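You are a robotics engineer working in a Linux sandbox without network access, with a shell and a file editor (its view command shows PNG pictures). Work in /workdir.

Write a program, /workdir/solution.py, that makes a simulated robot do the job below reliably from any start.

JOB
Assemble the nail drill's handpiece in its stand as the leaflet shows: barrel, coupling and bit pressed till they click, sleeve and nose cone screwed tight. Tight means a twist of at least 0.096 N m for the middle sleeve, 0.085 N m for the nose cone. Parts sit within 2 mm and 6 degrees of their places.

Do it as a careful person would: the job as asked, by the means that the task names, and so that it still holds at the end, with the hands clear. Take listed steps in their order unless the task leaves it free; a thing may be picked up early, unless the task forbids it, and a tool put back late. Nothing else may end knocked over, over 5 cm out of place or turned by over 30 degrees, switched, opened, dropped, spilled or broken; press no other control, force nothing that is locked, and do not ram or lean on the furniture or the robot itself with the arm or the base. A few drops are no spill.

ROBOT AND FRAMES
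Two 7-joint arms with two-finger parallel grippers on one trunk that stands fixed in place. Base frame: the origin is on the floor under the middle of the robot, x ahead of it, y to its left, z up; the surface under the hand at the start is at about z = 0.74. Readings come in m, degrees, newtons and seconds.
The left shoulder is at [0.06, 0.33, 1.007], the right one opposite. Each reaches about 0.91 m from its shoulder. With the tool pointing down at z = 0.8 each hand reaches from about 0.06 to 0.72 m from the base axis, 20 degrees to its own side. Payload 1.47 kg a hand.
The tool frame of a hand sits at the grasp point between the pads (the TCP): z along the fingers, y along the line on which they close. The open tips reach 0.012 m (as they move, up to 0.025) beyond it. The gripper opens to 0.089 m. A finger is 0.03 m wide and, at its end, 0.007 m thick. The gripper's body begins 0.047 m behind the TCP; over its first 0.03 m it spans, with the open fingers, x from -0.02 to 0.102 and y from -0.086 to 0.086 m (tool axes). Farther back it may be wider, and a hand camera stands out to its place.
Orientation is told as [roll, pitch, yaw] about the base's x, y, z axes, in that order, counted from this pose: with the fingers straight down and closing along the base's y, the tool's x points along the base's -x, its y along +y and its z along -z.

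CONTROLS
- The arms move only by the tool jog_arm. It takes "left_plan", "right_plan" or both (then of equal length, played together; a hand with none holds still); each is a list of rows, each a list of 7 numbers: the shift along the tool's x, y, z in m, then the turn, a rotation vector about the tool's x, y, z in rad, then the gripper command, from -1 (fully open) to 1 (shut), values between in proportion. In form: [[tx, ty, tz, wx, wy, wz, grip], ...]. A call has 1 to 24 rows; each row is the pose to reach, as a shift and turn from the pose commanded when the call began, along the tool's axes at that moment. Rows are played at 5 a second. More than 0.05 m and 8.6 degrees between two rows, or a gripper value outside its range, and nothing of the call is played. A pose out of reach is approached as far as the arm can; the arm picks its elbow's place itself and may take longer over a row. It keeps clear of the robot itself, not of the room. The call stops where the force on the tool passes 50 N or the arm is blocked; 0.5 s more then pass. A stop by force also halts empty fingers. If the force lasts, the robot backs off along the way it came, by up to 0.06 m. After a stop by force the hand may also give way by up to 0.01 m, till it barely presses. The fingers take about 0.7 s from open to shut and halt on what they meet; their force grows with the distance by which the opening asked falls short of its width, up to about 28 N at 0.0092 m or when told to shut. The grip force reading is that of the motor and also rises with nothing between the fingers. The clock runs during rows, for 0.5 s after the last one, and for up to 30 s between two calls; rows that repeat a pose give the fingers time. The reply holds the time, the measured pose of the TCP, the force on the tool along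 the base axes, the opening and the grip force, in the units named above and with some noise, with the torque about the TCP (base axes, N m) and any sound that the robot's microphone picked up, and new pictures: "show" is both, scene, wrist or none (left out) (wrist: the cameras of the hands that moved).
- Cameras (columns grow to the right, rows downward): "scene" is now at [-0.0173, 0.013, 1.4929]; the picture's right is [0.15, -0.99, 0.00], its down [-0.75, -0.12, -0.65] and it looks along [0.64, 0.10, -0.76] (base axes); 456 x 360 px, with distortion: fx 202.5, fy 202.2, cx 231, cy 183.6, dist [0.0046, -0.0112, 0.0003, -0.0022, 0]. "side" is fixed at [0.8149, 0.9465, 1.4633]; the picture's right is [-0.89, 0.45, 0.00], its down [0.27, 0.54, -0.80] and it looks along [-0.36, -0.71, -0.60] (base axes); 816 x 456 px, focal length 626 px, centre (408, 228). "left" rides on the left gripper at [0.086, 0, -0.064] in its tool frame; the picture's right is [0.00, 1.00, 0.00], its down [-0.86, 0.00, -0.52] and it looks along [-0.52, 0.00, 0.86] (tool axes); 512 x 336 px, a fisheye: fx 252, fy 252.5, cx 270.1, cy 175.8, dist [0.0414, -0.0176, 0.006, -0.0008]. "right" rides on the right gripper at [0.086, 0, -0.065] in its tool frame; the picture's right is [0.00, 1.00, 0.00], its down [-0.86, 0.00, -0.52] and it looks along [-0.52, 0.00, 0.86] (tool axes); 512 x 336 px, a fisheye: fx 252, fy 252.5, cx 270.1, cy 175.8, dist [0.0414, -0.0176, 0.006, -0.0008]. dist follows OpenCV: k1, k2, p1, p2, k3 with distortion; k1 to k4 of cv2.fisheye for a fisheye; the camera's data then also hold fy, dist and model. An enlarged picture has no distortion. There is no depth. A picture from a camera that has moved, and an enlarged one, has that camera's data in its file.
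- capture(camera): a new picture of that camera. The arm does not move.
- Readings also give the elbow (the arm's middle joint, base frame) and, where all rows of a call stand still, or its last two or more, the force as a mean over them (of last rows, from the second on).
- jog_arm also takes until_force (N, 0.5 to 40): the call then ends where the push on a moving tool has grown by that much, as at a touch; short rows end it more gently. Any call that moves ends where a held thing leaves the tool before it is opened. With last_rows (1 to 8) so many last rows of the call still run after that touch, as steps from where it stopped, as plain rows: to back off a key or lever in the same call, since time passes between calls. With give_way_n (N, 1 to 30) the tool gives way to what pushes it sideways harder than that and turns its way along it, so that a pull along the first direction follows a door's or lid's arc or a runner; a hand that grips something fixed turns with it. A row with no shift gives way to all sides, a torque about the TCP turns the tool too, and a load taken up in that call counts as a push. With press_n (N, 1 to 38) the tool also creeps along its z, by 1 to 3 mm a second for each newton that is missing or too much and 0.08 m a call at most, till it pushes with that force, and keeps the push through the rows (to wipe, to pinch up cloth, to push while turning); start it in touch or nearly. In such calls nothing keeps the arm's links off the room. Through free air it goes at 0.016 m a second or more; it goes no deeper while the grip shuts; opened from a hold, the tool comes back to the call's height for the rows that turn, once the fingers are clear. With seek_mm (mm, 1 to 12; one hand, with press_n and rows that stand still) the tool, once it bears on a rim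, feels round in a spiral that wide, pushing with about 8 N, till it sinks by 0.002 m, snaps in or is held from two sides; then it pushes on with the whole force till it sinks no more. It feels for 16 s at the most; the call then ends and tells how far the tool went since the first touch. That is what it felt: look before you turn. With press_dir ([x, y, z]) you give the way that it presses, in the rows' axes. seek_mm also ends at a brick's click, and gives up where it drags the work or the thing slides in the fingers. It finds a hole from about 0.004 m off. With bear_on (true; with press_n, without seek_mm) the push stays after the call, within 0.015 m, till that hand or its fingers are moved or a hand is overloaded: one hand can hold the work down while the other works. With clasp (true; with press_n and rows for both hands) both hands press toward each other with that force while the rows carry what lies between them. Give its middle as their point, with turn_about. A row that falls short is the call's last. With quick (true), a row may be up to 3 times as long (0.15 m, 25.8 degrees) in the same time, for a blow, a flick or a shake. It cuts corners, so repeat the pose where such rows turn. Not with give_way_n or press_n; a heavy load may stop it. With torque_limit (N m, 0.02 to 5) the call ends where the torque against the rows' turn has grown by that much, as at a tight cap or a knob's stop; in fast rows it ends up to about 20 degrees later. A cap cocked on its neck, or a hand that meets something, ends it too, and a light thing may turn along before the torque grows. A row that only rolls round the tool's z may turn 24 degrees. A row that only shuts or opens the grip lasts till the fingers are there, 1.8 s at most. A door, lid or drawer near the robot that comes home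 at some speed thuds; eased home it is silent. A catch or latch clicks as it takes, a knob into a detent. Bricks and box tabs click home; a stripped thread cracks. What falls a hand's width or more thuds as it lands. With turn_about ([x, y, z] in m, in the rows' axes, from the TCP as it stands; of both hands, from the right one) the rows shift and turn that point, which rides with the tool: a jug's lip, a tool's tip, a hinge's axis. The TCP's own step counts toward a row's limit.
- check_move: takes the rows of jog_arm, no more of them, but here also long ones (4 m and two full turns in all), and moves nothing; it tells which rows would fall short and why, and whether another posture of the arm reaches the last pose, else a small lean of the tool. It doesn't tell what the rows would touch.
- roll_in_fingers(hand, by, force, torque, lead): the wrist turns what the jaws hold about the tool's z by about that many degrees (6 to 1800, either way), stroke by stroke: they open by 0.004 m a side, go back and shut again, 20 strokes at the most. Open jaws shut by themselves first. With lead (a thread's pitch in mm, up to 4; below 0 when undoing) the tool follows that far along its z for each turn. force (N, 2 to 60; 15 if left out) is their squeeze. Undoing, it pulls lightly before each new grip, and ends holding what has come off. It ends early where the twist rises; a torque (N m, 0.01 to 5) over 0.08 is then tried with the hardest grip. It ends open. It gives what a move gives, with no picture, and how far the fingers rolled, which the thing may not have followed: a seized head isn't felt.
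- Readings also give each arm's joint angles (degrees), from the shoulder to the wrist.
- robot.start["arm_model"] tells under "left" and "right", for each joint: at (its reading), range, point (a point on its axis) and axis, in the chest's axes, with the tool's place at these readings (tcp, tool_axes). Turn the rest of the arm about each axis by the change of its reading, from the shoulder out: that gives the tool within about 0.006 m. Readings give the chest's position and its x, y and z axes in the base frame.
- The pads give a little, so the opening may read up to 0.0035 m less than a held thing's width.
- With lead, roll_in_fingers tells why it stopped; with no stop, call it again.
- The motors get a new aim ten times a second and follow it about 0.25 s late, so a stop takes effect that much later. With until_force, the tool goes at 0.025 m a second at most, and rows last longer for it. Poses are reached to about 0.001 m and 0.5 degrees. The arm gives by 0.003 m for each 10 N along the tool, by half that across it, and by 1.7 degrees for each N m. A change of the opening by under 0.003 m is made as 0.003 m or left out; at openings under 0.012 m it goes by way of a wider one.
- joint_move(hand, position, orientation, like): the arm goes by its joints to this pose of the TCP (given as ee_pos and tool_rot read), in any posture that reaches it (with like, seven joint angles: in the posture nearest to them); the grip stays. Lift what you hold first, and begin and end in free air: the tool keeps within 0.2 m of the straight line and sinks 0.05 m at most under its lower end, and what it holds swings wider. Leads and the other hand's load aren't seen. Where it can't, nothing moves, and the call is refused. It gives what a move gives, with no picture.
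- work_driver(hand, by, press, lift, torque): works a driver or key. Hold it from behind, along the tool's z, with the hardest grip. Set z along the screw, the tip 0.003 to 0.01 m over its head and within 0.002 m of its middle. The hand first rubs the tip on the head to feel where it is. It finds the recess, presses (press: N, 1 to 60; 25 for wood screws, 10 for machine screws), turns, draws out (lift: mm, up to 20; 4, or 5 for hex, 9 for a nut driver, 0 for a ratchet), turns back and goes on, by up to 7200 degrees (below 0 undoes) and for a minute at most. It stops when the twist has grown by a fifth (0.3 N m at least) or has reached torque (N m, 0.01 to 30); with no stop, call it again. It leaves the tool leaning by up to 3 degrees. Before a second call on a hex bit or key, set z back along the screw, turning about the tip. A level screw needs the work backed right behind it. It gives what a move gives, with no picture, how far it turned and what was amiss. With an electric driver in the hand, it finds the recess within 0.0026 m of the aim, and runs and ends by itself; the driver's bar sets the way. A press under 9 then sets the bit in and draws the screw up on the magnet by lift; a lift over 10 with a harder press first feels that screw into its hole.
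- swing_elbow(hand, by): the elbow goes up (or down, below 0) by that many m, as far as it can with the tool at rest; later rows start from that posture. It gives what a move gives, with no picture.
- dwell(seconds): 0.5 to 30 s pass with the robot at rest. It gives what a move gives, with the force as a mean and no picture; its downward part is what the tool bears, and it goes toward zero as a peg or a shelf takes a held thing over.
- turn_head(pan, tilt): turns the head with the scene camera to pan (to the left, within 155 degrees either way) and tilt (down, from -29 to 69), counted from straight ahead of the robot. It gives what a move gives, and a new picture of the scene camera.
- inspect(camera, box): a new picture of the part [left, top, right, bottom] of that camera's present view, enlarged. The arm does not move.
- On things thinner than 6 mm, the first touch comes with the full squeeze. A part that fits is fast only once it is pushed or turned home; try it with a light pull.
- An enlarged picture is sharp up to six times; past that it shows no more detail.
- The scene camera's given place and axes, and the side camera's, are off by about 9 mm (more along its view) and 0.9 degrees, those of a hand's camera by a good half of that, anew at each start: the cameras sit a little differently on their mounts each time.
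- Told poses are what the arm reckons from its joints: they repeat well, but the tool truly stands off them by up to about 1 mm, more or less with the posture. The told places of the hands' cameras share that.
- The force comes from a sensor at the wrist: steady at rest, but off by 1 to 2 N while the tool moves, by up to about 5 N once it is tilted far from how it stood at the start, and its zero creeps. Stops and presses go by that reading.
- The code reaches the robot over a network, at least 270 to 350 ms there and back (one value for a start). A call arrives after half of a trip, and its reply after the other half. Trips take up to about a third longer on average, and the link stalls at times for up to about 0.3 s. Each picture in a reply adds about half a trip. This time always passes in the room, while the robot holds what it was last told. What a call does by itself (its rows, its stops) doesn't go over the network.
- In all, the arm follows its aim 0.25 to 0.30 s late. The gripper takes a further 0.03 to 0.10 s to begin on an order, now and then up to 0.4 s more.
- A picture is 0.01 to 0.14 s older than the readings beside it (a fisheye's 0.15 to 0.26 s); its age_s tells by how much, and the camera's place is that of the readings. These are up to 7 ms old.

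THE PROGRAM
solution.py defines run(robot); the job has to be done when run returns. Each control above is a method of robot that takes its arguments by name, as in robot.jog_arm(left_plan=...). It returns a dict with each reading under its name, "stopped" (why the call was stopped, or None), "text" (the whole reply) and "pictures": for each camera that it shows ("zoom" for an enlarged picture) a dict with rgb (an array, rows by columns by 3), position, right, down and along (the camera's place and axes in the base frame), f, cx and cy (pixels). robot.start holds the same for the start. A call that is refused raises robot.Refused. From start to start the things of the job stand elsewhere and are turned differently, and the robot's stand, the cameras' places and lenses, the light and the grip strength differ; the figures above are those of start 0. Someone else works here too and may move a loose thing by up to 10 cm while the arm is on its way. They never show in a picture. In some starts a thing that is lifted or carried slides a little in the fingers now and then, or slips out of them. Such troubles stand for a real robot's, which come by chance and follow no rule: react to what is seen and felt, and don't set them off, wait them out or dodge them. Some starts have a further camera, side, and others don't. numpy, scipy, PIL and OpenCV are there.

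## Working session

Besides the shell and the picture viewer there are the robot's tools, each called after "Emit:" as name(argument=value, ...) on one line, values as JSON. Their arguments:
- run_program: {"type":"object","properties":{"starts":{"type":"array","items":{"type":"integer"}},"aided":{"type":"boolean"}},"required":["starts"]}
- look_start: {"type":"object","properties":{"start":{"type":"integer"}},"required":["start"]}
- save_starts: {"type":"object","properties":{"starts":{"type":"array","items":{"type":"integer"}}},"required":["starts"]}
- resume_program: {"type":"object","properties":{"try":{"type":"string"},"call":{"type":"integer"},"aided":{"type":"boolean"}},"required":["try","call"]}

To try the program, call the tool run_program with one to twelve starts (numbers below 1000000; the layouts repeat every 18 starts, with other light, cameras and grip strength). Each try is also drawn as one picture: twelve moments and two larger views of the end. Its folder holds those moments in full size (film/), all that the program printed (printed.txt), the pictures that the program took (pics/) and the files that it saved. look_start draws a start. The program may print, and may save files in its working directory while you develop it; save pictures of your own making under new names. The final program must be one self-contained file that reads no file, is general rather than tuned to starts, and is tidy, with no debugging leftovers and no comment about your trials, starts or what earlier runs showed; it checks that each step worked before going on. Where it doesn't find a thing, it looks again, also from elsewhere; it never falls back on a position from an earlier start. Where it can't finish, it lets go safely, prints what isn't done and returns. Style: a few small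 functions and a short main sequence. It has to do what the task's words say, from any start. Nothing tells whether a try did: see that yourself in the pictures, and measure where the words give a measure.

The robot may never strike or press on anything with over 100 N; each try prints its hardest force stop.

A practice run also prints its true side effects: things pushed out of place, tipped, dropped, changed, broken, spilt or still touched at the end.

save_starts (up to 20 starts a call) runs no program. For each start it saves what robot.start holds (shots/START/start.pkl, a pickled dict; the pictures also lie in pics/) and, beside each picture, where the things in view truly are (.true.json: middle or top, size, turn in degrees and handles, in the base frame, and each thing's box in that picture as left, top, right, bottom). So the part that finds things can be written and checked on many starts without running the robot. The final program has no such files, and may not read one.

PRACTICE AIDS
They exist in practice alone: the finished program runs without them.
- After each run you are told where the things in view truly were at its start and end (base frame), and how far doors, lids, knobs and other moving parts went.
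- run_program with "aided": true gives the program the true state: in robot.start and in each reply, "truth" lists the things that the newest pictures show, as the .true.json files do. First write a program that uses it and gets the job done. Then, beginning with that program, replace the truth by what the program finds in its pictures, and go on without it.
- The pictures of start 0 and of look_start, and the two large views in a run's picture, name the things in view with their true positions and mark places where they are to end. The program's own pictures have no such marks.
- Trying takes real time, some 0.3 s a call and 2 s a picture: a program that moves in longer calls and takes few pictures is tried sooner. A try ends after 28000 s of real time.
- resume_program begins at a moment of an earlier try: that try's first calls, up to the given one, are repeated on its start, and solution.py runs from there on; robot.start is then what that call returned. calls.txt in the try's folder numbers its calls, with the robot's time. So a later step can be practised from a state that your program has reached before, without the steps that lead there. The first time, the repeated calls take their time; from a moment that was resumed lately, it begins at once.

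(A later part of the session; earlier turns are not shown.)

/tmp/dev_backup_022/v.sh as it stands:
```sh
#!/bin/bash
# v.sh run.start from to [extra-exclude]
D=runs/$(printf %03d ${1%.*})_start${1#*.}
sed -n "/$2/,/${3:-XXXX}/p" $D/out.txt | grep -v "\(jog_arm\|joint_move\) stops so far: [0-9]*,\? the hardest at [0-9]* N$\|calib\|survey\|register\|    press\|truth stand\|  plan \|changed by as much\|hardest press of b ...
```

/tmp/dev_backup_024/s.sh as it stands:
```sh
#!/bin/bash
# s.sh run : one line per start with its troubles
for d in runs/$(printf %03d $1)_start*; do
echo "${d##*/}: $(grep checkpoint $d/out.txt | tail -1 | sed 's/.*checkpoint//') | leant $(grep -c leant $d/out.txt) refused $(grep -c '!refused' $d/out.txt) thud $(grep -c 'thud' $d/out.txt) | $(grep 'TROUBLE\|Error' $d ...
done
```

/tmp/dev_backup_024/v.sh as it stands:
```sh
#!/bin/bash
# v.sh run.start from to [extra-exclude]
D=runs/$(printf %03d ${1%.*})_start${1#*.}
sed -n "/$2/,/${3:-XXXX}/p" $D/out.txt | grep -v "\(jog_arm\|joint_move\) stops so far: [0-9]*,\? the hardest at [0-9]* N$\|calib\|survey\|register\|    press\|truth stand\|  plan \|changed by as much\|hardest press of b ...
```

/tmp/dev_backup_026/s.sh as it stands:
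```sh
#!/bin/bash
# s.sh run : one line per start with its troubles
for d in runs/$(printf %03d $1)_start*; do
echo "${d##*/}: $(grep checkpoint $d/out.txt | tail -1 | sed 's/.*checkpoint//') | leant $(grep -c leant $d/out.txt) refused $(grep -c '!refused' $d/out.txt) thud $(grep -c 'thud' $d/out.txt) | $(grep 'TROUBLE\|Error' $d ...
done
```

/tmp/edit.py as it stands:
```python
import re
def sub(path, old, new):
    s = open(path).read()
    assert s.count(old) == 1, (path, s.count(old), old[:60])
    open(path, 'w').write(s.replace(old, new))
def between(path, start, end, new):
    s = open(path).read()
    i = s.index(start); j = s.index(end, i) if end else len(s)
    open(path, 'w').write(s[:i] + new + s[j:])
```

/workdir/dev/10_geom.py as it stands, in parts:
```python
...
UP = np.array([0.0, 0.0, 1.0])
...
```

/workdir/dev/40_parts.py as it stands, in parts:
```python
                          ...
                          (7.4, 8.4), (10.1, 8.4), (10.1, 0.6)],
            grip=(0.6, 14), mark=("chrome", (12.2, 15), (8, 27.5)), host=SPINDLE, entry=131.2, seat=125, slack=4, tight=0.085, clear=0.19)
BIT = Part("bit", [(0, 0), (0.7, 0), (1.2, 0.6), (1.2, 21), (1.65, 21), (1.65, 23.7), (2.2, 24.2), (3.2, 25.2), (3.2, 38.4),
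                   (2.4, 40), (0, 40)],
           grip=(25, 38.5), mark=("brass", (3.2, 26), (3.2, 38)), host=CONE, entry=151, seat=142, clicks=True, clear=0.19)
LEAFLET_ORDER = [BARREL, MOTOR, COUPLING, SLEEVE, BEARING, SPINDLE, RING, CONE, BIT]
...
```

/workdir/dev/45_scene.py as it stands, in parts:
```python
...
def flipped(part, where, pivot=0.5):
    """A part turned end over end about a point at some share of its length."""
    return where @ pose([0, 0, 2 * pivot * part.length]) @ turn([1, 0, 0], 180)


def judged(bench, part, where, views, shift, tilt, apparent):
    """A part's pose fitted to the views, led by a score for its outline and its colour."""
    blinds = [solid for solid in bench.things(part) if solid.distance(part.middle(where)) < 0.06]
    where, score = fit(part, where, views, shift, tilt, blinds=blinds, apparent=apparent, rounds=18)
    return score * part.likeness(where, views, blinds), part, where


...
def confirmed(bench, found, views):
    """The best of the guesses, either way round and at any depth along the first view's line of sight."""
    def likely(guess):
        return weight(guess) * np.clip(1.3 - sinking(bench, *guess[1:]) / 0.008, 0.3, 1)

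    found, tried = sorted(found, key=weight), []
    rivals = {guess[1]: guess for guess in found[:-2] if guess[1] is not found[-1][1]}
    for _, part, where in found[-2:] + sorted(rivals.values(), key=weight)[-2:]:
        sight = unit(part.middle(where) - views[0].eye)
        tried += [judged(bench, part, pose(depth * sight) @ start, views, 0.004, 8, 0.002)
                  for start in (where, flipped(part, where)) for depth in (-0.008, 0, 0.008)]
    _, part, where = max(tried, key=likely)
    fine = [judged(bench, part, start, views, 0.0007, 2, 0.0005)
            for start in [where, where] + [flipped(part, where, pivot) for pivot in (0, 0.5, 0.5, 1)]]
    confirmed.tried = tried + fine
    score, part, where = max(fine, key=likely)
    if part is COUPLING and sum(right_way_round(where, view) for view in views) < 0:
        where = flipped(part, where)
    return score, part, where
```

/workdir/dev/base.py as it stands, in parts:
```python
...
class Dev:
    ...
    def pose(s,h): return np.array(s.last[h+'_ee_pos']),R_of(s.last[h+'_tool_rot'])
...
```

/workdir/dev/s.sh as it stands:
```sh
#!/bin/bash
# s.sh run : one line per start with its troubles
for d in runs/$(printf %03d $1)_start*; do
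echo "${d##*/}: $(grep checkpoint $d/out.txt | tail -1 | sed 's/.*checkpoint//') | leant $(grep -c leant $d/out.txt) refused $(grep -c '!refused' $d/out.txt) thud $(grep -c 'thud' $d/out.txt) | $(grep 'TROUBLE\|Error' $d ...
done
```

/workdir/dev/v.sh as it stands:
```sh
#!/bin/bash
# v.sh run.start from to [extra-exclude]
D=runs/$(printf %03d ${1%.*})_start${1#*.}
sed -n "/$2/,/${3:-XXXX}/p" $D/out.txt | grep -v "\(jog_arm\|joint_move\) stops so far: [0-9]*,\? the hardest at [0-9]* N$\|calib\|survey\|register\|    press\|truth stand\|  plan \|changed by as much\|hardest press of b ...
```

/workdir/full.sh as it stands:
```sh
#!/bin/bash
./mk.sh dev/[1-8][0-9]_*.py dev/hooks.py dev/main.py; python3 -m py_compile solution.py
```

```bash
cd /workdir && cat > /tmp/e.py <<'EOF'
exec(open('/tmp/edit.py').read())
sub('dev/45_scene.py','''    """The best of the guesses, either way round and at any depth along the first view's line of sight."""''','''    """The best of the guesses, either way round and at any depth along the first view's line of sight. It scores
    nothing if it also fits farther along its axis, as on a long straight edge."""''')
sub('dev/45_scene.py','''        where = flipped(part, where)
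    return score, part, where''','''        where = flipped(part, where)
    beyond = max(judged(bench, part, where @ pose(share * part.length * UP), views, 0.0003, 0.5, 0.0005)[0] for share in (-0.8, 0.8))
    return score * (beyond < 0.45 * score), part, where''')
sub('dev/40_parts.py','tight=0.085, clear=0.19','tight=0.085, clear=0.205')
sub('dev/40_parts.py','clicks=True, clear=0.19','clicks=True, clear=0.23')
EOF
python3 /tmp/e.py; sed -n '/^def confirmed/,$p' dev/45_scene.py; ./full.sh; for d in runs/029_start*; do echo $(sed -n '/done nose cone/,$p' $d/out.txt | grep 'last look' | awk '{printf "%.2f ", $4}'); done | tr '\n' '|'; cp -r dev old/dev_031
```

```text
def confirmed(bench, found, views):
    """The best of the guesses, either way round and at any depth along the first view's line of sight. It scores
    nothing if it also fits farther along its axis, as on a long straight edge."""
    def likely(guess):
        return weight(guess) * np.clip(1.3 - sinking(bench, *guess[1:]) / 0.008, 0.3, 1)

    found, tried = sorted(found, key=weight), []
    rivals = {guess[1]: guess for guess in found[:-2] if guess[1] is not found[-1][1]}
    for _, part, where in found[-2:] + sorted(rivals.values(), key=weight)[-2:]:
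        sight = unit(part.middle(where) - views[0].eye)
        tried += [judged(bench, part, pose(depth * sight) @ start, views, 0.004, 8, 0.002)
                  for start in (where, flipped(part, where)) for depth in (-0.008, 0, 0.008)]
    _, part, where = max(tried, key=likely)
    fine = [judged(bench, part, start, views, 0.0007, 2, 0.0005)
            for start in [where, where] + [flipped(part, where, pivot) for pivot in (0, 0.5, 0.5, 1)]]
    confirmed.tried = tried + fine
    score, part, where = max(fine, key=likely)
    if part is COUPLING and sum(right_way_round(where, view) for view in views) < 0:
        where = flipped(part, where)
    beyond = max(judged(bench, part, where @ pose(share * part.length * UP), views, 0.0003, 0.5, 0.0005)[0] for share in (-0.8, 0.8))
    return score * (beyond < 0.45 * score), part, where
0.45|0.41|0.35|0.39|0.41||0.50|0.46|0.41|0.23 0.44||0.38|
```

Emit:
run_program(starts=[82,88,84,73,74,76,77,81,83,79,85,86], aided=true)

```text
start 82: the program ran to its end; ended at 1471 s after 599 calls; force stops 0; side effects: none; picture: runs/031_start82/film.png
truly, at the start (base frame, m): handpiece stand middle [0.602, 0.0, 0.772], turned -90.0 degrees; drill motor middle [0.603, 0.226, 0.783], turned 144.0 degrees; ball bearing middle [0.642, -0.1, 0.76], turned -90.0 degrees; chuck spindle middle [0.642, -0.165, 0.777], turned -90.0 degrees; lock ring middle [0.687, -0.237, 0.758], turned -131.0 degrees; handpiece barrel middle [0.705, 0.356, 0.753], turned -100.0 degrees; shaft coupling middle [0.706, 0.204, 0.746], turned -74.0 degrees; middle sleeve middle [0.611, 0.136, 0.763], turned -103.0 degrees; nose cone middle [0.66, -0.31, 0.752], turned -3.0 degrees; carbide barrel bit middle [0.556, -0.2,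 0.769], turned -90.0 degrees; pink t-shirt middle [0.699, -0.417, 0.784], its own corners (two of the hem, then the upper outer ends) [[0.605, -0.425, 0.743], [0.709, -0.399, 0.742], [0.618, -0.546, 0.752], [0.63, -0.358, 0.741]], the middle of its top edge [0.809, -0.449, 0.745], 12% lying open; handpiece lesson board middle [0.592, 0.0, 0.755], turned -90.0 degrees; leaflet middle [0.85, 0.084, 0.873], turned -94.0 degrees
truly, at the end (base frame, m): handpiece stand middle [0.602, 0.001, 0.772], turned -90.0 degrees; drill motor middle [0.602, 0.001, 0.813], turned 89.0 degrees; ball bearing middle [0.602, 0.001, 0.886], turned -65.0 degrees; chuck spindle middle [0.602, 0.0, 0.879], turned -78.0 degrees; lock ring middle [0.602, 0.0, 0.868], turned -96.0 degrees; handpiece barrel middle [0.602, 0.0, 0.797], turned 169.0 degrees; shaft coupling middle [0.602, 0.001, 0.848], turned 130.0 degrees; middle sleeve middle [0.602, 0.0, 0.852], turned -163.0 degrees; nose cone middle [0.602, 0.0, 0.892], turned -34.0 degrees; carbide barrel bit middle [0.602, 0.0, 0.914], turned -84.0 degrees; pink t-shirt middle [0.699, -0.417, 0.783], its own corners (two of the hem, then the upper outer ends) [[0.605, -0.425, 0.743], [0.709, -0.399, 0.742], [0.618, -0.546, 0.752], [0.63, -0.358, 0.741]], the middle of its top edge [0.809, -0.449, 0.745], 12% lying open
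The handpiece is assembled.

start 88: the program ran to its end; ended at 1514 s after 622 calls; force stops 0; side effects: none; picture: runs/031_start88/film.png
truly, at the start (base frame, m): handpiece stand middle [0.602, 0.0, 0.772], turned -90.0 degrees; drill motor middle [0.602, 0.364, 0.774], turned 121.0 degrees; ball bearing middle [0.642, -0.1, 0.76], turned -90.0 degrees; chuck spindle middle [0.642, -0.165, 0.777], turned -90.0 degrees; lock ring middle [0.678, -0.246, 0.758], turned 178.0 degrees; handpiece barrel middle [0.619, 0.268, 0.762], turned -104.0 degrees; shaft coupling middle [0.682, 0.216, 0.755], turned 130.0 degrees; middle sleeve middle [0.707, 0.113, 0.758], turned -33.0 degrees; nose cone middle [0.455, 0.144, 0.751], turned -36.0 degrees; carbide barrel bit middle [0.556, -0.2, 0.769], turned -90.0 degrees; handpiece lesson board middle [0.592, 0.0, 0.755], turned -90.0 degrees
truly, at the end (base frame, m): handpiece stand middle [0.602, 0.0, 0.772], turned -90.0 degrees; drill motor middle [0.602, 0.0, 0.813], turned 67.0 degrees; ball bearing middle [0.602, 0.0, 0.886], turned -68.0 degrees; chuck spindle middle [0.602, 0.0, 0.88], turned -45.0 degrees; lock ring middle [0.602, 0.0, 0.868], turned -151.0 degrees; handpiece barrel middle [0.602, 0.0, 0.797], turned 77.0 degrees; shaft coupling middle [0.602, 0.0, 0.848], turned 116.0 degrees; middle sleeve middle [0.602, 0.0, 0.852], turned 149.0 degrees; nose cone middle [0.602, 0.0, 0.892], turned 79.0 degrees; carbide barrel bit middle [0.602, 0.0, 0.915], turned -65.0 degrees; pink t-shirt middle [0.699, -0.417, 0.784], its own corners (two of the hem, then the upper outer ends) [[0.605, -0.425, 0.743], [0.709, -0.399, 0.742], [0.618, -0.546, 0.752], [0.63, -0.358,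 0.741]], the middle of its top edge [0.809, -0.449, 0.745], 12% lying open
The handpiece is assembled.

start 84: the program ran to its end; ended at 1409 s after 567 calls; force stops 0; side effects: none; picture: runs/031_start84/film.png
truly, at the start (base frame, m): handpiece stand middle [0.684, -0.054, 0.772], turned -165.0 degrees; drill motor middle [0.789, 0.231, 0.774], turned 155.0 degrees; ball bearing middle [0.692, -0.15, 0.76], turned -90.0 degrees; chuck spindle middle [0.692, -0.215, 0.777], turned -90.0 degrees; lock ring middle [0.612, -0.159, 0.758], turned 58.0 degrees; handpiece barrel middle [0.587, 0.156, 0.762], turned 79.0 degrees; shaft coupling middle [0.667, 0.149, 0.755], turned -108.0 degrees; middle sleeve middle [0.767, 0.091, 0.754], turned 2.0 degrees; nose cone middle [0.529, -0.196, 0.754], turned -28.0 degrees; carbide barrel bit middle [0.606, -0.25, 0.769], turned -90.0 degrees; pink t-shirt middle [0.749, -0.467, 0.784], its own corners (two of the hem, then the upper outer ends) [[0.655, -0.475, 0.743], [0.759, -0.449, 0.742], [0.668, -0.596, 0.752], [0.68, -0.408, 0.741]], the middle of its top edge [0.859, -0.499, 0.745], 12% lying open; handpiece lesson board middle [0.642, -0.05, 0.755], turned -90.0 degrees
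truly, at the end (base frame, m): handpiece stand middle [0.684, -0.054, 0.772], turned -165.0 degrees; drill motor middle [0.684, -0.054, 0.813], turned 110.0 degrees; ball bearing middle [0.684, -0.054, 0.886], turned -83.0 degrees; chuck spindle middle [0.684, -0.054, 0.88], turned -81.0 degrees; lock ring middle [0.684, -0.055, 0.868], turned 10.0 degrees; handpiece barrel middle [0.684, -0.054, 0.797], turned 141.0 degrees; shaft coupling middle [0.684, -0.054, 0.848], turned 99.0 degrees; middle sleeve middle [0.684, -0.054, 0.852], turned -149.0 degrees; nose cone middle [0.684, -0.054, 0.892], turned -66.0 degrees; carbide barrel bit middle [0.684, -0.054, 0.915], turned -177.0 degrees
The handpiece is assembled.

start 73: the program ran to its end; ended at 1651 s after 658 calls; force stops 1, the hardest at 50 N; side effects: none; picture: runs/031_start73/film.png
truly, at the start (base frame, m): handpiece stand middle [0.663, -0.071, 0.772], turned 0.0 degrees; drill motor middle [0.687, 0.243, 0.774], turned 158.0 degrees; ball bearing middle [0.652, -0.153, 0.76], turned -90.0 degrees; chuck spindle middle [0.652, -0.218, 0.777], turned -90.0 degrees; lock ring middle [0.52, -0.078, 0.758], turned -144.0 degrees; handpiece barrel middle [0.638, 0.285, 0.753], turned 66.0 degrees; shaft coupling middle [0.73, 0.013, 0.746], turned 35.0 degrees; middle sleeve middle [0.609, 0.057, 0.763], turned -47.0 degrees; nose cone middle [0.435, -0.159, 0.751], turned -82.0 degrees; handpiece lesson board middle [0.603, -0.053, 0.755], turned -90.0 degrees; pink t-shirt middle [0.699, -0.467, 0.784], its own corners (two of the hem, then the upper outer ends) [[0.605, -0.475, 0.743], [0.709, -0.449, 0.742], [0.618, -0.596, 0.752], [0.63, -0.408, 0.741]], the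 middle of its top edge [0.809, -0.499, 0.745], 12% lying open
truly, at the end (base frame, m): handpiece stand middle [0.663, -0.071, 0.772], turned 0.0 degrees; drill motor middle [0.663, -0.071, 0.813], turned -180.0 degrees; ball bearing middle [0.662, -0.072, 0.886], turned -89.0 degrees; chuck spindle middle [0.662, -0.072, 0.88], turned -33.0 degrees; lock ring middle [0.662, -0.071, 0.868], turned -132.0 degrees; handpiece barrel middle [0.663, -0.071, 0.797], turned 134.0 degrees; shaft coupling middle [0.662, -0.072, 0.848], turned 82.0 degrees; middle sleeve middle [0.662, -0.072, 0.852], turned -145.0 degrees; nose cone middle [0.662, -0.072, 0.892], turned -97.0 degrees; carbide barrel bit middle [0.662, -0.072, 0.914], turned 136.0 degrees; pink t-shirt middle [0.699, -0.467, 0.784], its own corners (two of the hem, then the upper outer ends) [[0.605, -0.475, 0.743], [0.709, -0.449, 0.742], [0.618, -0.596, 0.752], [0.63, -0.408, 0.741]], the middle of its top edge [0.809, -0.499, 0.745], 12% lying open
Trouble: the middle sleeve is not where it was.
The handpiece is assembled.

start 74: the program ran to its end; ended at 1675 s after 637 calls; force stops 0; side effects: none; picture: runs/031_start74/film.png
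truly, at the start (base frame, m): handpiece stand middle [0.602, 0.0, 0.772], turned -90.0 degrees; drill motor middle [0.619, 0.225, 0.783], turned -112.0 degrees; ball bearing middle [0.642, -0.1, 0.76], turned -90.0 degrees; chuck spindle middle [0.642, -0.165, 0.777], turned -90.0 degrees; lock ring middle [0.508, -0.165, 0.758], turned 18.0 degrees; handpiece barrel middle [0.631, 0.323, 0.753], turned -16.0 degrees; shaft coupling middle [0.705, 0.021, 0.749], turned 15.0 degrees; middle sleeve middle [0.71, 0.077, 0.753], turned 11.0 degrees; nose cone middle [0.51, -0.017, 0.763], turned 140.0 degrees; carbide barrel bit middle [0.556, -0.2, 0.769], turned -90.0 degrees; handpiece lesson board middle [0.592, 0.0, 0.755], turned -90.0 degrees
truly, at the end (base frame, m): handpiece stand middle [0.602, 0.0, 0.772], turned -90.0 degrees; drill motor middle [0.602, 0.001, 0.813], turned -175.0 degrees; ball bearing middle [0.602, 0.001, 0.886], turned -71.0 degrees; chuck spindle middle [0.602, 0.001, 0.88], turned -51.0 degrees; lock ring middle [0.602, 0.0, 0.868], turned 43.0 degrees; handpiece barrel middle [0.602, 0.0, 0.797], turned 93.0 degrees; shaft coupling middle [0.602, 0.001, 0.848], turned 27.0 degrees; middle sleeve middle [0.602, 0.001, 0.852], turned 38.0 degrees; nose cone middle [0.602, 0.001, 0.892], turned 159.0 degrees; carbide barrel bit middle [0.602, 0.001, 0.914], turned 170.0 degrees; pink t-shirt middle [0.699, -0.417, 0.784], its own corners (two of the hem, then the upper outer ends) [[0.605, -0.425, 0.743], [0.709, -0.399, 0.742], [0.618, -0.546, 0.752], [0.63, -0.358, 0.741]], the middle of its top edge [0.809, -0.449, 0.745], 12% lying open
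Trouble: no way was found to take the coupling.
Trouble: no way was found to take the coupling.
The handpiece is assembled.

start 76: the program ran to its end; ended at 1485 s after 582 calls; force stops 0; side effects: none; picture: runs/031_start76/film.png
truly, at the start (base frame, m): handpiece stand middle [0.63, -0.005, 0.772], turned -14.0 degrees; drill motor middle [0.673, 0.331, 0.774], turned 31.0 degrees; ball bearing middle [0.642, -0.1, 0.76], turned -90.0 degrees; chuck spindle middle [0.642, -0.165, 0.777], turned -90.0 degrees; lock ring middle [0.62, -0.29, 0.754], turned 91.0 degrees; handpiece barrel middle [0.668, 0.277, 0.762], turned -139.0 degrees; shaft coupling middle [0.706, 0.19, 0.746], turned -162.0 degrees; middle sleeve middle [0.601, 0.224, 0.762], turned 150.0 degrees; nose cone middle [0.505, 0.035, 0.763], turned -122.0 degrees; carbide barrel bit middle [0.556, -0.2, 0.769], turned -90.0 degrees; handpiece lesson board middle [0.592, 0.0, 0.755], turned -90.0 degrees
truly, at the end (base frame, m): handpiece stand middle [0.63, -0.005, 0.772], turned -14.0 degrees; drill motor middle [0.63, -0.005, 0.813], turned -37.0 degrees; ball bearing middle [0.631, -0.005, 0.886], turned -75.0 degrees; chuck spindle middle [0.631, -0.005, 0.88], turned -61.0 degrees; lock ring middle [0.63, -0.005, 0.868], turned -111.0 degrees; handpiece barrel middle [0.63, -0.005, 0.797], turned 108.0 degrees; shaft coupling middle [0.63, -0.005, 0.848], turned 86.0 degrees; middle sleeve middle [0.631, -0.005, 0.852], turned -105.0 degrees; nose cone middle [0.631, -0.005, 0.892], turned -136.0 degrees; carbide barrel bit middle [0.631, -0.005, 0.914], turned 161.0 degrees; pink t-shirt middle [0.699, -0.417, 0.784], its own corners (two of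 the hem, then the upper outer ends) [[0.605, -0.425, 0.743], [0.709, -0.399, 0.742], [0.618, -0.546, 0.752], [0.63, -0.358, 0.741]], the middle of its top edge [0.809, -0.449, 0.745], 12% lying open
The handpiece is assembled.

start 77: the program ran to its end; ended at 1611 s after 665 calls; force stops 1, the hardest at 50 N; side effects: none; picture: runs/031_start77/film.png
truly, at the start (base frame, m): handpiece stand middle [0.618, 0.033, 0.772], turned 17.0 degrees; drill motor middle [0.548, 0.19, 0.783], turned 145.0 degrees; ball bearing middle [0.643, -0.099, 0.76], turned -89.0 degrees; chuck spindle middle [0.642, -0.164, 0.777], turned -90.0 degrees; lock ring middle [0.639, -0.276, 0.758], turned 98.0 degrees; handpiece barrel middle [0.79, 0.264, 0.753], turned -10.0 degrees; shaft coupling middle [0.588, -0.075, 0.755], turned 174.0 degrees; middle sleeve middle [0.679, 0.172, 0.763], turned -73.0 degrees; nose cone middle [0.572, -0.169, 0.763], turned 165.0 degrees; carbide barrel bit middle [0.559, -0.199, 0.769], turned -89.0 degrees; pink t-shirt middle [0.699, -0.417, 0.784], its own corners (two of the hem, then the upper outer ends) [[0.605, -0.425, 0.743], [0.709, -0.399, 0.742], [0.618, -0.546, 0.752], [0.63, -0.358, 0.741]], the middle of its top edge [0.809, -0.449, 0.745], 12% lying open; handpiece lesson board middle [0.592, 0.001, 0.755], turned -90.0 degrees; leaflet middle [0.849, 0.012, 0.873], turned -90.0 degrees
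truly, at the end (base frame, m): handpiece stand middle [0.618, 0.033, 0.772], turned 16.0 degrees; drill motor middle [0.618, 0.034, 0.814], turned 142.0 degrees; ball bearing middle [0.618, 0.034, 0.886], turned -58.0 degrees; chuck spindle middle [0.617, 0.035, 0.88], turned -66.0 degrees; lock ring middle [0.618, 0.034, 0.868], turned 158.0 degrees; handpiece barrel middle [0.618, 0.033, 0.797], turned 82.0 degrees; shaft coupling middle [0.618, 0.034, 0.848], turned 118.0 degrees; middle sleeve middle [0.618, 0.034, 0.852], turned 98.0 degrees; nose cone middle [0.618, 0.034, 0.892], turned 26.0 degrees; carbide barrel bit middle [0.617, 0.035, 0.914], turned 166.0 degrees; pink t-shirt middle [0.699, -0.417, 0.784], its own corners (two of the hem, then the upper outer ends) [[0.605, -0.425, 0.743], [0.709, -0.399, 0.742], [0.618, -0.546, 0.752], [0.63, -0.358, 0.741]], the middle of its top edge [0.809, -0.449, 0.745], 12% lying open
Trouble: the fingers missed the spindle.
The handpiece is assembled.

start 81: the program ran to its end; ended at 2205 s after 1071 calls; force stops 0; side effects: none; picture: runs/031_start81/film.png
truly, at the start (base frame, m): handpiece stand middle [0.608, 0.002, 0.772], turned -89.0 degrees; drill motor middle [0.613, 0.349, 0.774], turned -151.0 degrees; ball bearing middle [0.649, -0.098, 0.76], turned -89.0 degrees; chuck spindle middle [0.649, -0.163, 0.777], turned -89.0 degrees; lock ring middle [0.52, -0.095, 0.758], turned -14.0 degrees; handpiece barrel middle [0.54, 0.2, 0.762], turned 96.0 degrees; shaft coupling middle [0.622, 0.139, 0.755], turned -138.0 degrees; middle sleeve middle [0.683, 0.168, 0.763], turned -79.0 degrees; nose cone middle [0.533, -0.178, 0.763], turned -166.0 degrees; carbide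 barrel bit middle [0.564, -0.199, 0.769], turned -89.0 degrees; handpiece lesson board middle [0.598, 0.002, 0.755], turned -89.0 degrees; pink t-shirt middle [0.699, -0.417, 0.784], its own corners (two of the hem, then the upper outer ends) [[0.605, -0.425, 0.743], [0.709, -0.399, 0.742], [0.618, -0.546, 0.752], [0.63, -0.358, 0.741]], the middle of its top edge [0.809, -0.449, 0.745], 12% lying open
truly, at the end (base frame, m): handpiece stand middle [0.609, 0.001, 0.772], turned -89.0 degrees; drill motor middle [0.61, 0.001, 0.813], turned -32.0 degrees; ball bearing middle [0.65, -0.098, 0.76], turned -89.0 degrees; chuck spindle middle [0.65, -0.163, 0.777], turned -89.0 degrees; lock ring middle [0.521, -0.095, 0.758], turned -14.0 degrees; handpiece barrel middle [0.61, 0.001, 0.797], turned -122.0 degrees; shaft coupling middle [0.612, 0.005, 0.857], turned -102.0 degrees; middle sleeve middle [0.684, 0.168, 0.763], turned -79.0 degrees; nose cone middle [0.535, -0.178, 0.763], turned -166.0 degrees; carbide barrel bit middle [0.564, -0.199, 0.769], turned -89.0 degrees; pink t-shirt middle [0.699, -0.417, 0.784], its own corners (two of the hem, then the upper outer ends) [[0.605, -0.425, 0.743], [0.709, -0.399, 0.742], [0.618, -0.546, 0.752], [0.63, -0.358, 0.741]], the middle of its top edge [0.809, -0.449, 0.745], 12% lying open
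Trouble: a part slipped out of the fingers.
Trouble: a part slipped out of the fingers.
Trouble: a part slipped out of the fingers.
Trouble: the coupling is not home.
Trouble: the coupling is not home.
Trouble: the coupling is not home.
Trouble: the coupling is not home.
Trouble: the coupling sits askew.
Trouble: the coupling is not home.
Trouble: the coupling does not go in.
Trouble: the coupling is not home.
Trouble: the coupling is not home.
Not fitted: coupling, middle sleeve, bearing, spindle, lock ring, nose cone, bit

start 83: the program ran to its end; ended at 1687 s after 694 calls; force stops 0; side effects: none; picture: runs/031_start83/film.png
truly, at the start (base frame, m): handpiece stand middle [0.634, -0.057, 0.772], turned -115.0 degrees; drill motor middle [0.596, 0.269, 0.774], turned 41.0 degrees; ball bearing middle [0.642, -0.15, 0.76], turned -90.0 degrees; chuck spindle middle [0.642, -0.215, 0.777], turned -90.0 degrees; lock ring middle [0.634, -0.317, 0.758], turned 20.0 degrees; handpiece barrel middle [0.764, 0.16, 0.753], turned 141.0 degrees; shaft coupling middle [0.71, 0.077, 0.746], turned -142.0 degrees; middle sleeve middle [0.597, 0.101, 0.763], turned 162.0 degrees; nose cone middle [0.528, -0.234, 0.763], turned 95.0 degrees; carbide barrel bit middle [0.556, -0.25, 0.769], turned -90.0 degrees; handpiece lesson board middle [0.592, -0.05, 0.755], turned -90.0 degrees; pink t-shirt middle [0.699, -0.467, 0.784], its own corners (two of the hem, then the upper outer ends) [[0.605, -0.475, 0.743], [0.709, -0.449, 0.742], [0.618, -0.596, 0.752], [0.63, -0.408, 0.741]], the middle of its top edge [0.809, -0.499, 0.745], 12% lying open; leaflet middle [0.87, -0.093, 0.873], turned -85.0 degrees
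truly, at the end (base frame, m): handpiece stand middle [0.634, -0.057, 0.772], turned -115.0 degrees; drill motor middle [0.634, -0.057, 0.813], turned -168.0 degrees; ball bearing middle [0.635, -0.057, 0.886], turned -56.0 degrees; chuck spindle middle [0.634, -0.057, 0.879], turned -42.0 degrees; lock ring middle [0.634, -0.057, 0.868], turned -174.0 degrees; handpiece barrel middle [0.634, -0.057, 0.797], turned -28.0 degrees; shaft coupling middle [0.635, -0.057, 0.848], turned 68.0 degrees; middle sleeve middle [0.635, -0.057, 0.852], turned 112.0 degrees; nose cone middle [0.635, -0.057, 0.892], turned 4.0 degrees; carbide barrel bit middle [0.634, -0.057, 0.914], turned 161.0 degrees; pink t-shirt middle [0.699, -0.467, 0.784], its own corners (two of the hem, then the upper outer ends) [[0.605, -0.475, 0.743], [0.709, -0.449, 0.742], [0.618, -0.596, 0.752], [0.63, -0.408, 0.741]], the middle of its top edge [0.809, -0.499, 0.745], 12% lying open
Trouble: a part slipped out of the fingers.
Trouble: a part slipped out of the fingers.
The handpiece is assembled.

start 79: the program ran to its end; ended at 1419 s after 587 calls; force stops 0; side effects: none; picture: runs/031_start79/film.png
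truly, at the start (base frame, m): handpiece stand middle [0.602, 0.05, 0.772], turned -90.0 degrees; drill motor middle [0.542, 0.307, 0.783], turned 3.0 degrees; ball bearing middle [0.642, -0.05, 0.76], turned -90.0 degrees; chuck spindle middle [0.642, -0.115, 0.777], turned -90.0 degrees; lock ring middle [0.535, -0.12, 0.758], turned 6.0 degrees; handpiece barrel middle [0.658, 0.351, 0.753], turned 13.0 degrees; shaft coupling middle [0.707, 0.149, 0.746], turned -95.0 degrees; middle sleeve middle [0.618, 0.241, 0.763], turned -86.0 degrees; nose cone middle [0.577, 0.19, 0.763], turned -147.0 degrees; carbide barrel bit middle [0.556, -0.15, 0.769], turned -90.0 degrees; handpiece lesson board middle [0.592, 0.05, 0.755], turned -90.0 degrees; pink t-shirt middle [0.699, -0.367, 0.784], its own corners (two of the hem, then the upper outer ends) [[0.605, -0.375, 0.743], [0.709, -0.349, 0.742], [0.618, -0.496, 0.752], [0.63, -0.308, 0.741]], the middle of its top edge [0.809, -0.399, 0.745], 12% lying open
truly, at the end (base frame, m): handpiece stand middle [0.602, 0.05, 0.772], turned -90.0 degrees; drill motor middle [0.602, 0.05, 0.813], turned -60.0 degrees; ball bearing middle [0.602, 0.05, 0.886], turned -85.0 degrees; chuck spindle middle [0.602, 0.05, 0.88], turned -34.0 degrees; lock ring middle [0.602, 0.05, 0.868], turned 11.0 degrees; handpiece barrel middle [0.602, 0.05, 0.797], turned 129.0 degrees; shaft coupling middle [0.602, 0.05, 0.848], turned 80.0 degrees; middle sleeve middle [0.602, 0.05, 0.852], turned 168.0 degrees; nose cone middle [0.602, 0.05, 0.892], turned -138.0 degrees; carbide barrel bit middle [0.602, 0.05, 0.914], turned -97.0 degrees; pink t-shirt middle [0.699, -0.367, 0.784], its own corners (two of the hem, then the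 upper outer ends) [[0.605, -0.375, 0.743], [0.709, -0.349, 0.742], [0.618, -0.496, 0.752], [0.63, -0.308, 0.741]], the middle of its top edge [0.809, -0.399, 0.745], 12% lying open
The handpiece is assembled.

start 85: the program ran to its end; ended at 1584 s after 644 calls; force stops 0; side effects: none; picture: runs/031_start85/film.png
truly, at the start (base frame, m): handpiece stand middle [0.691, 0.126, 0.772], turned -162.0 degrees; drill motor middle [0.631, 0.298, 0.783], turned -26.0 degrees; ball bearing middle [0.692, 0.0, 0.76], turned -90.0 degrees; chuck spindle middle [0.692, -0.065, 0.777], turned -90.0 degrees; lock ring middle [0.66, -0.127, 0.758], turned -177.0 degrees; handpiece barrel middle [0.722, 0.491, 0.753], turned 62.0 degrees; shaft coupling middle [0.644, 0.027, 0.755], turned -167.0 degrees; middle sleeve middle [0.739, -0.072, 0.762], turned 59.0 degrees; nose cone middle [0.555, 0.192, 0.763], turned 178.0 degrees; carbide barrel bit middle [0.606, -0.1, 0.769], turned -90.0 degrees; handpiece lesson board middle [0.642, 0.1, 0.755], turned -90.0 degrees; pink t-shirt middle [0.749, -0.317, 0.784], its own corners (two of the hem, then the upper outer ends) [[0.655, -0.325, 0.743], [0.759, -0.299, 0.742], [0.668, -0.446, 0.752], [0.68, -0.258, 0.741]], the middle of its top edge [0.859, -0.349, 0.745], 12% lying open
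truly, at the end (base frame, m): handpiece stand middle [0.691, 0.126, 0.772], turned -162.0 degrees; drill motor middle [0.691, 0.126, 0.813], turned -67.0 degrees; ball bearing middle [0.691, 0.126, 0.886], turned 164.0 degrees; chuck spindle middle [0.691, 0.127, 0.88], turned -79.0 degrees; lock ring middle [0.691, 0.126, 0.868], turned 177.0 degrees; handpiece barrel middle [0.691, 0.126, 0.797], turned 171.0 degrees; shaft coupling middle [0.691, 0.126, 0.848], turned 129.0 degrees; middle sleeve middle [0.691, 0.126, 0.852], turned 117.0 degrees; nose cone middle [0.691, 0.126, 0.892], turned -72.0 degrees; carbide barrel bit middle [0.691, 0.127, 0.914], turned -70.0 degrees
Trouble: the bearing sits askew.
The handpiece is assembled.

start 86: the program ran to its end; ended at 1375 s after 570 calls; force stops 0; side effects: none; picture: runs/031_start86/film.png
truly, at the start (base frame, m): handpiece stand middle [0.61, 0.105, 0.772], turned -108.0 degrees; drill motor middle [0.589, 0.45, 0.774], turned 92.0 degrees; ball bearing middle [0.642, 0.0, 0.76], turned -90.0 degrees; chuck spindle middle [0.642, -0.065, 0.777], turned -90.0 degrees; lock ring middle [0.621, -0.189, 0.754], turned 39.0 degrees; handpiece barrel middle [0.555, 0.373, 0.762], turned 72.0 degrees; shaft coupling middle [0.707, 0.156, 0.746], turned -46.0 degrees; middle sleeve middle [0.671, 0.22, 0.763], turned 177.0 degrees; nose cone middle [0.515, -0.042, 0.763], turned 28.0 degrees; carbide barrel bit middle [0.556, -0.1, 0.769], turned -90.0 degrees; handpiece lesson board middle [0.592, 0.1, 0.755], turned -90.0 degrees; pink t-shirt middle [0.699, -0.317, 0.784], its own corners (two of the hem, then the upper outer ends) [[0.605, -0.325, 0.743], [0.709, -0.299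, 0.742], [0.618, -0.446, 0.752], [0.63, -0.258, 0.741]], the middle of its top edge [0.809, -0.349, 0.745], 12% lying open
truly, at the end (base frame, m): handpiece stand middle [0.609, 0.105, 0.772], turned -108.0 degrees; drill motor middle [0.609, 0.105, 0.813], turned 22.0 degrees; ball bearing middle [0.609, 0.106, 0.886], turned -109.0 degrees; chuck spindle middle [0.609, 0.106, 0.879], turned -109.0 degrees; lock ring middle [0.609, 0.105, 0.868], turned -167.0 degrees; handpiece barrel middle [0.609, 0.105, 0.797], turned 102.0 degrees; shaft coupling middle [0.609, 0.105, 0.848], turned 109.0 degrees; middle sleeve middle [0.609, 0.105, 0.852], turned 166.0 degrees; nose cone middle [0.609, 0.106, 0.892], turned 46.0 degrees; carbide barrel bit middle [0.609, 0.106, 0.914], turned -106.0 degrees; pink t-shirt middle [0.699, -0.317, 0.784], its own corners (two of the hem, then the upper outer ends) [[0.605, -0.325, 0.743], [0.709, -0.299, 0.742], [0.618, -0.446, 0.752], [0.63, -0.258, 0.741]], the middle of its top edge [0.809, -0.349, 0.745], 12% lying open
The handpiece is assembled.
```

```bash
cd /workdir; dev/s.sh 31; W=130 dev/v.sh 31.81 "searched" XXX "at grasp\|lifted" | head -130
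```

```text
031_start73:  654 done bit t 1637.3 | leant 0 refused 0 thud 0 | 1 the middle sleeve is not where it was;
031_start74:  633 done bit t 1661.5 | leant 0 refused 0 thud 0 | 2 no way was found to take the coupling;
031_start76:  578 done bit t 1471.6 | leant 0 refused 0 thud 0 | 
031_start77:  661 done bit t 1598.6 | leant 0 refused 0 thud 0 | 1 the fingers missed the spindle;
031_start79:  583 done bit t 1405.4 | leant 0 refused 0 thud 0 | 
031_start81:  288 done motor t 698.7 | leant 0 refused 3 thud 0 | 3 a part slipped out of the fingers;4 the coupling is not home;1 the coupling sits askew;1 the coupling is not home;1 the coupling does not go in;2 the coupling is not home;
031_start82:  595 done bit t 1457.0 | leant 0 refused 0 thud 0 | 
031_start83:  689 done bit t 1676.5 | leant 0 refused 2 thud 0 | 2 a part slipped out of the fingers;
031_start84:  563 done bit t 1395.5 | leant 0 refused 0 thud 0 | 
031_start85:  640 done bit t 1569.6 | leant 0 refused 0 thud 0 | 1 the bearing sits askew;
031_start86:  566 done bit t 1361.1 | leant 0 refused 0 thud 0 | 
031_start88:  618 done bit t 1500.6 | leant 0 refused 0 thud 0 | 
== checkpoint 123 searched t 345.8
grasp right 0.035 [[-0.015 0.94 -0.342] [0.0 -0.02 0.051]] direct
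last look 0.54 [0.970 -0.205 -0.226] 0.344
closed 0.026 27.8 [-0.4 -0.3 -0.2]
held [-0.401 0.488 -0.208] tilt 0.413 score [0.44 0.44 0.44 0.44] off [-0.704 0.796]
poised [-0.440 -0.263 46.1] [-0.4 -0.3 -0.8]
lowered to [0.286 0.274 32.1] [-0.5 0.1 0.2]
truth barrel [0.608 0.002 0.814] yaw -121.0 tilt 0 [0.784 0.844]
lowered to [0.799 0.707 24.6] [0.2 -0.4 0.9]
truth barrel [0.608 0.002 0.807] yaw -122.0 tilt 1 [0.776 0.837]
measured [0.713 -0.342 24.9] tilt 1.051 0.440
truth barrel [0.608 0.002 0.807] yaw -122.0 tilt 1 [0.776 0.837]
over left [0.787 1.061 -0.843] 0.0 0.378 1.1 [210.0 0.0]
off centre [0.653 0.580] 0.432
#179 jog_arm heard: snap
released [2.339 -1.910 10.0] [-0.434 0.608 15.6]
measured [0.027 -0.160 15.0] tilt 0.581 0.500
truth barrel [0.608 0.002 0.797] yaw -122.0 tilt 1 [0.767 0.827]
== checkpoint 184 done barrel t 464.4
grasp left 0.028 [[0.0 -0.0 -1.0] [0.0 -0.0 0.074]] direct
last look 0.670 [-0.109 0.148 -0.691] 0.528
closed 0.018 27.6 [-0.2 0.7 0.3]
!refused a part slipped out of the fingers
TROUBLE a part slipped out of the fingers
truth motor [0.613 0.349 0.775] yaw -151.0 tilt 0 [0.74 0.809]
examine left [0.613 0.349 0.754] motor 0.668
#199 found motor 0.49 alt 0.12 flip 0.40 err 0.6 tilt 0/0 [0.613 0.349 0.774] [-0.0 0.01 1.0]
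grasp left 0.028 [[-0.0 0.0 -1.0] [0.0 -0.0 0.074]] direct
last look 0.620 [0.309 0.091 -0.766] 0.457
closed 0.018 28.3 [0.0 0.0 0.4]
!refused a part slipped out of the fingers
TROUBLE a part slipped out of the fingers
truth motor [0.612 0.349 0.799] yaw -145.0 tilt 1 [0.765 0.834]
examine left [0.612 0.349 0.754] motor 0.417
#247 found motor 0.27 alt 0.09 flip 0.19 err 17.8 tilt 102/78 [0.627 0.308 0.752] [-0.43 0.88 -0.22]
grasp left 0.028 [[-0.068 0.998 0.0] [0.002 -0.022 0.064]] direct
last look 0.296 [1.781 -6.199 0.208] 2.024
closed 0.018 27.9 [-0.2 0.7 0.2]
held [0.348 -3.289 -5.274] tilt 1.509 score [0.23 0.33 0.33 0.33] off [-0.213 -3.507]
held [0.654 0.122 0.092] tilt 0.368 score [0.35 0.35 0.35 0.35] off [0.968 -0.841]
poised [-0.136 -0.173 76.0] [0.1 0.3 0.0]
lowered to [-0.095 -0.346 33.7] [0.4 0.1 2.0]
truth motor [0.608 0.002 0.814] yaw -18.0 tilt 179 [0.779 0.848]
measured [-0.281 -0.091 28.3] tilt 2.479 0.37
truth motor [0.608 0.002 0.814] yaw -18.0 tilt 179 [0.779 0.848]
== checkpoint 288 done motor t 698.7
grasp left 0.021 [[-0.017 1.0 0.0] [0.0 -0.022 0.021]] direct
last look 0.646 [-0.104 -0.328 -0.910] 0.474
closed 0.012 27.9 [-0.6 1.0 0.2]
!refused a part slipped out of the fingers
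TROUBLE a part slipped out of the fingers
truth coupling [0.601 0.138 0.909] yaw -136.0 tilt 90 [0.902 0.916]
examine left [0.551 0.080 0.763] spindle 0.145
examine left [0.510 0.004 0.757] nose cone 0.183
#312 found nose cone 0.00 alt 0.16 flip 0.06 err 190.8 tilt 96/0 [0.535 0.013 0.77] [-0.04 -0.99 -0.11]
examine left [0.561 0.126 0.757] coupling 0.619
#318 found coupling 0.57 alt 0.20 flip 0.44 err 1.4 tilt 89/90 [0.562 0.139 0.754] [-0.1 1.0 0.0]
grasp left 0.021 [[-0.022 1.0 0.0] [0.0 -0.022 0.004]] staged
last look 0.728 [0.249 -0.047 -1.255] 1.065
closed 0.012 27.9 [-0.1 1.2 0.4]
put down [0.095 -0.276 -1.303] [-0.3 1.0 0.2]
examine left [0.438 0.001 0.754] coupling 0.637
#339 found coupling 0.31 alt 0.12 flip 0.28 err 1.6 tilt 91/90 [0.439 0.002 0.745] [-1.0 -0.0 -0.02]
grasp right 0.021 [[-0.437 0.9 0.0] [0.01 -0.02 0.021]] direct
last look 0.609 [-0.326 -0.612 -1.180] 1.512
closed 0.012 28.1 [0.5 -0.5 0.1]
held [0.476 -1.562 -3.207] tilt 0.905 score [0.41 0.41 0.41 0.41] off [0.183 -1.341]
poised [0.158 -0.831 97.1] [-0.4 -0.6 0.4]
lowered to [0.740 -0.450 92.9] [-0.1 -0.7 0.6]
truth coupling [0.608 0.002 0.857] yaw -121.0 tilt 1 [0.848 0.866]
lowered to [0.757 -0.516 92.8] [-0.1 -1.1 1.1]
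truth coupling [0.608 0.002 0.857] yaw -122.0 tilt 2 [0.848 0.866]
held [-1.325 -1.314 0.413] tilt 1.056 score [0.32 0.32 0.32 0.32] off [-0.567 -1.831]
checked 93.2
truth coupling [0.607 0.002 0.857] yaw -122.0 tilt 2 [0.848 0.866]
lowered to [0.022 -1.042 93.0] [0.2 -1.2 2.3]
truth coupling [0.608 0.003 0.857] yaw -122.0 tilt 3 [0.848 0.866]
held [-0.508 0.319 0.242] tilt 2.123 score [0.34 0.34 0.34 0.34] off [-1.359 -1.154]
checked 93.5
truth coupling [0.607 0.002 0.857] yaw -123.0 tilt 3 [0.848 0.866]
lowered to [-0.887 -0.111 93.3] [0.0 -0.6 0.9]
truth coupling [0.608 0.003 0.857] yaw -123.0 tilt 3 [0.848 0.866]
held [0.078 -0.655 1.027] tilt 2.165 score [0.33 0.33 0.33 0.33] off [-0.808 -0.766]
checked 94.4
truth coupling [0.607 0.002 0.857] yaw -123.0 tilt 3 [0.848 0.866]
measured [-0.376 0.407 87.3] tilt 0.261 0.581
truth coupling [0.607 0.002 0.857] yaw -124.0 tilt 1 [0.848 0.866]
over left [-1.173 2.150 6.957] 1.657 0.353 1.3 [210.0 0.0]
off centre [-1.946 0.183] 0.321
released [6.512 -6.125 34.6] [1.287 -0.695 24.6]
measured [-0.694 -0.496 93.0] tilt 1.013 0.512
truth coupling [0.607 0.001 0.857] yaw -124.0 tilt 0 [0.848 0.866]
TROUBLE the coupling is not home
truth coupling [0.607 0.001 0.857] yaw -124.0 tilt 0 [0.848 0.866]
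over left [-0.139 -0.259 1.867] 0.661 0.348 31.1 [180.0 0.0]
off centre [-0.814 -1.766] 0.319
#490 jog_arm stopped in row 1 (left hand): the arm was blocked; the commanded pose is now the measured one
released [0.523 -0.495 2.24] [1.556 -0.708 27.7]
measured [-0.111 -0.335 92.9] tilt 2.607 0.587
truth coupling [0.609 0.0 0.857] yaw -124.0 tilt 1 [0.848 0.866]
TROUBLE the coupling is not home
truth coupling [0.609 0.0 0.857] yaw -124.0 tilt 1 [0.848 0.866]
over left [1.258 -1.073 1.986] 0.534 0.415 2.1 [210.0 0.0]
off centre [-0.328 -1.669] 0.332
#522 jog_arm stopped in row 1 (left hand): the arm was blocked; the commanded pose is now the measured one
released [1.088 -0.739 4.56] [1.392 -1.247 30.1]
measured [0.708 -1.329 92.8] tilt 2.068 0.542
truth coupling [0.61 -0.001 0.857] yaw -124.0 tilt 1 [0.848 0.866]
TROUBLE the coupling is not home
truth coupling [0.61 -0.001 0.857] yaw -124.0 tilt 1 [0.848 0.866]
loosen 0.406 [0.931 -3.108 4.422] [0.031 -0.005 0.999]
grasp left 0.021 [[0.251 -0.063 -0.966] [-0.003 0.001 0.032]] direct
last look 0.526 [1.440 1.514 -0.854] 1.166
closed 0.012 28.1 [0.2 0.7 0.6]
held [-0.724 -0.119 -2.725] tilt 0.745 score [0.4 0.4 0.4 0.4] off [-1.256 0.532]
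poised [-0.215 0.328 97.2] [-0.2 0.7 0.4]
lowered to [0.311 0.098 94.2] [0.0 0.3 1.1]
truth coupling [0.61 0.001 0.857] yaw -156.0 tilt 1 [0.848 0.866]
wiggled to [0.787 -0.624 93.8] [0.2 0.2 5.0]
truth coupling [0.61 0.0 0.857] yaw -156.0 tilt 1 [0.848 0.866]
lowered to [2.197 -1.856 93.8] [-0.4 1.1 1.9]
truth coupling [0.611 -0.001 0.857] yaw -156.0 tilt 2 [0.848 0.866]
held [-0.562 1.021 0.643] tilt 1.502 score [0.42 0.42 0.42 0.42] off [1.635 -0.834]
checked 94.4
truth coupling [0.611 -0.001 0.857] yaw -156.0 tilt 2 [0.848 0.866]
lowered to [1.885 -1.006 94.3] [0.3 0.1 1.6]
truth coupling [0.612 -0.001 0.857] yaw -157.0 tilt 2 [0.848 0.866]
held [-0.219 -0.035 0.204] tilt 2.278 score [0.46 0.46 0.44 0.46] off [1.666 -1.042]
checked 94.5
truth coupling [0.612 -0.001 0.857] yaw -157.0 tilt 3 [0.848 0.866]
```

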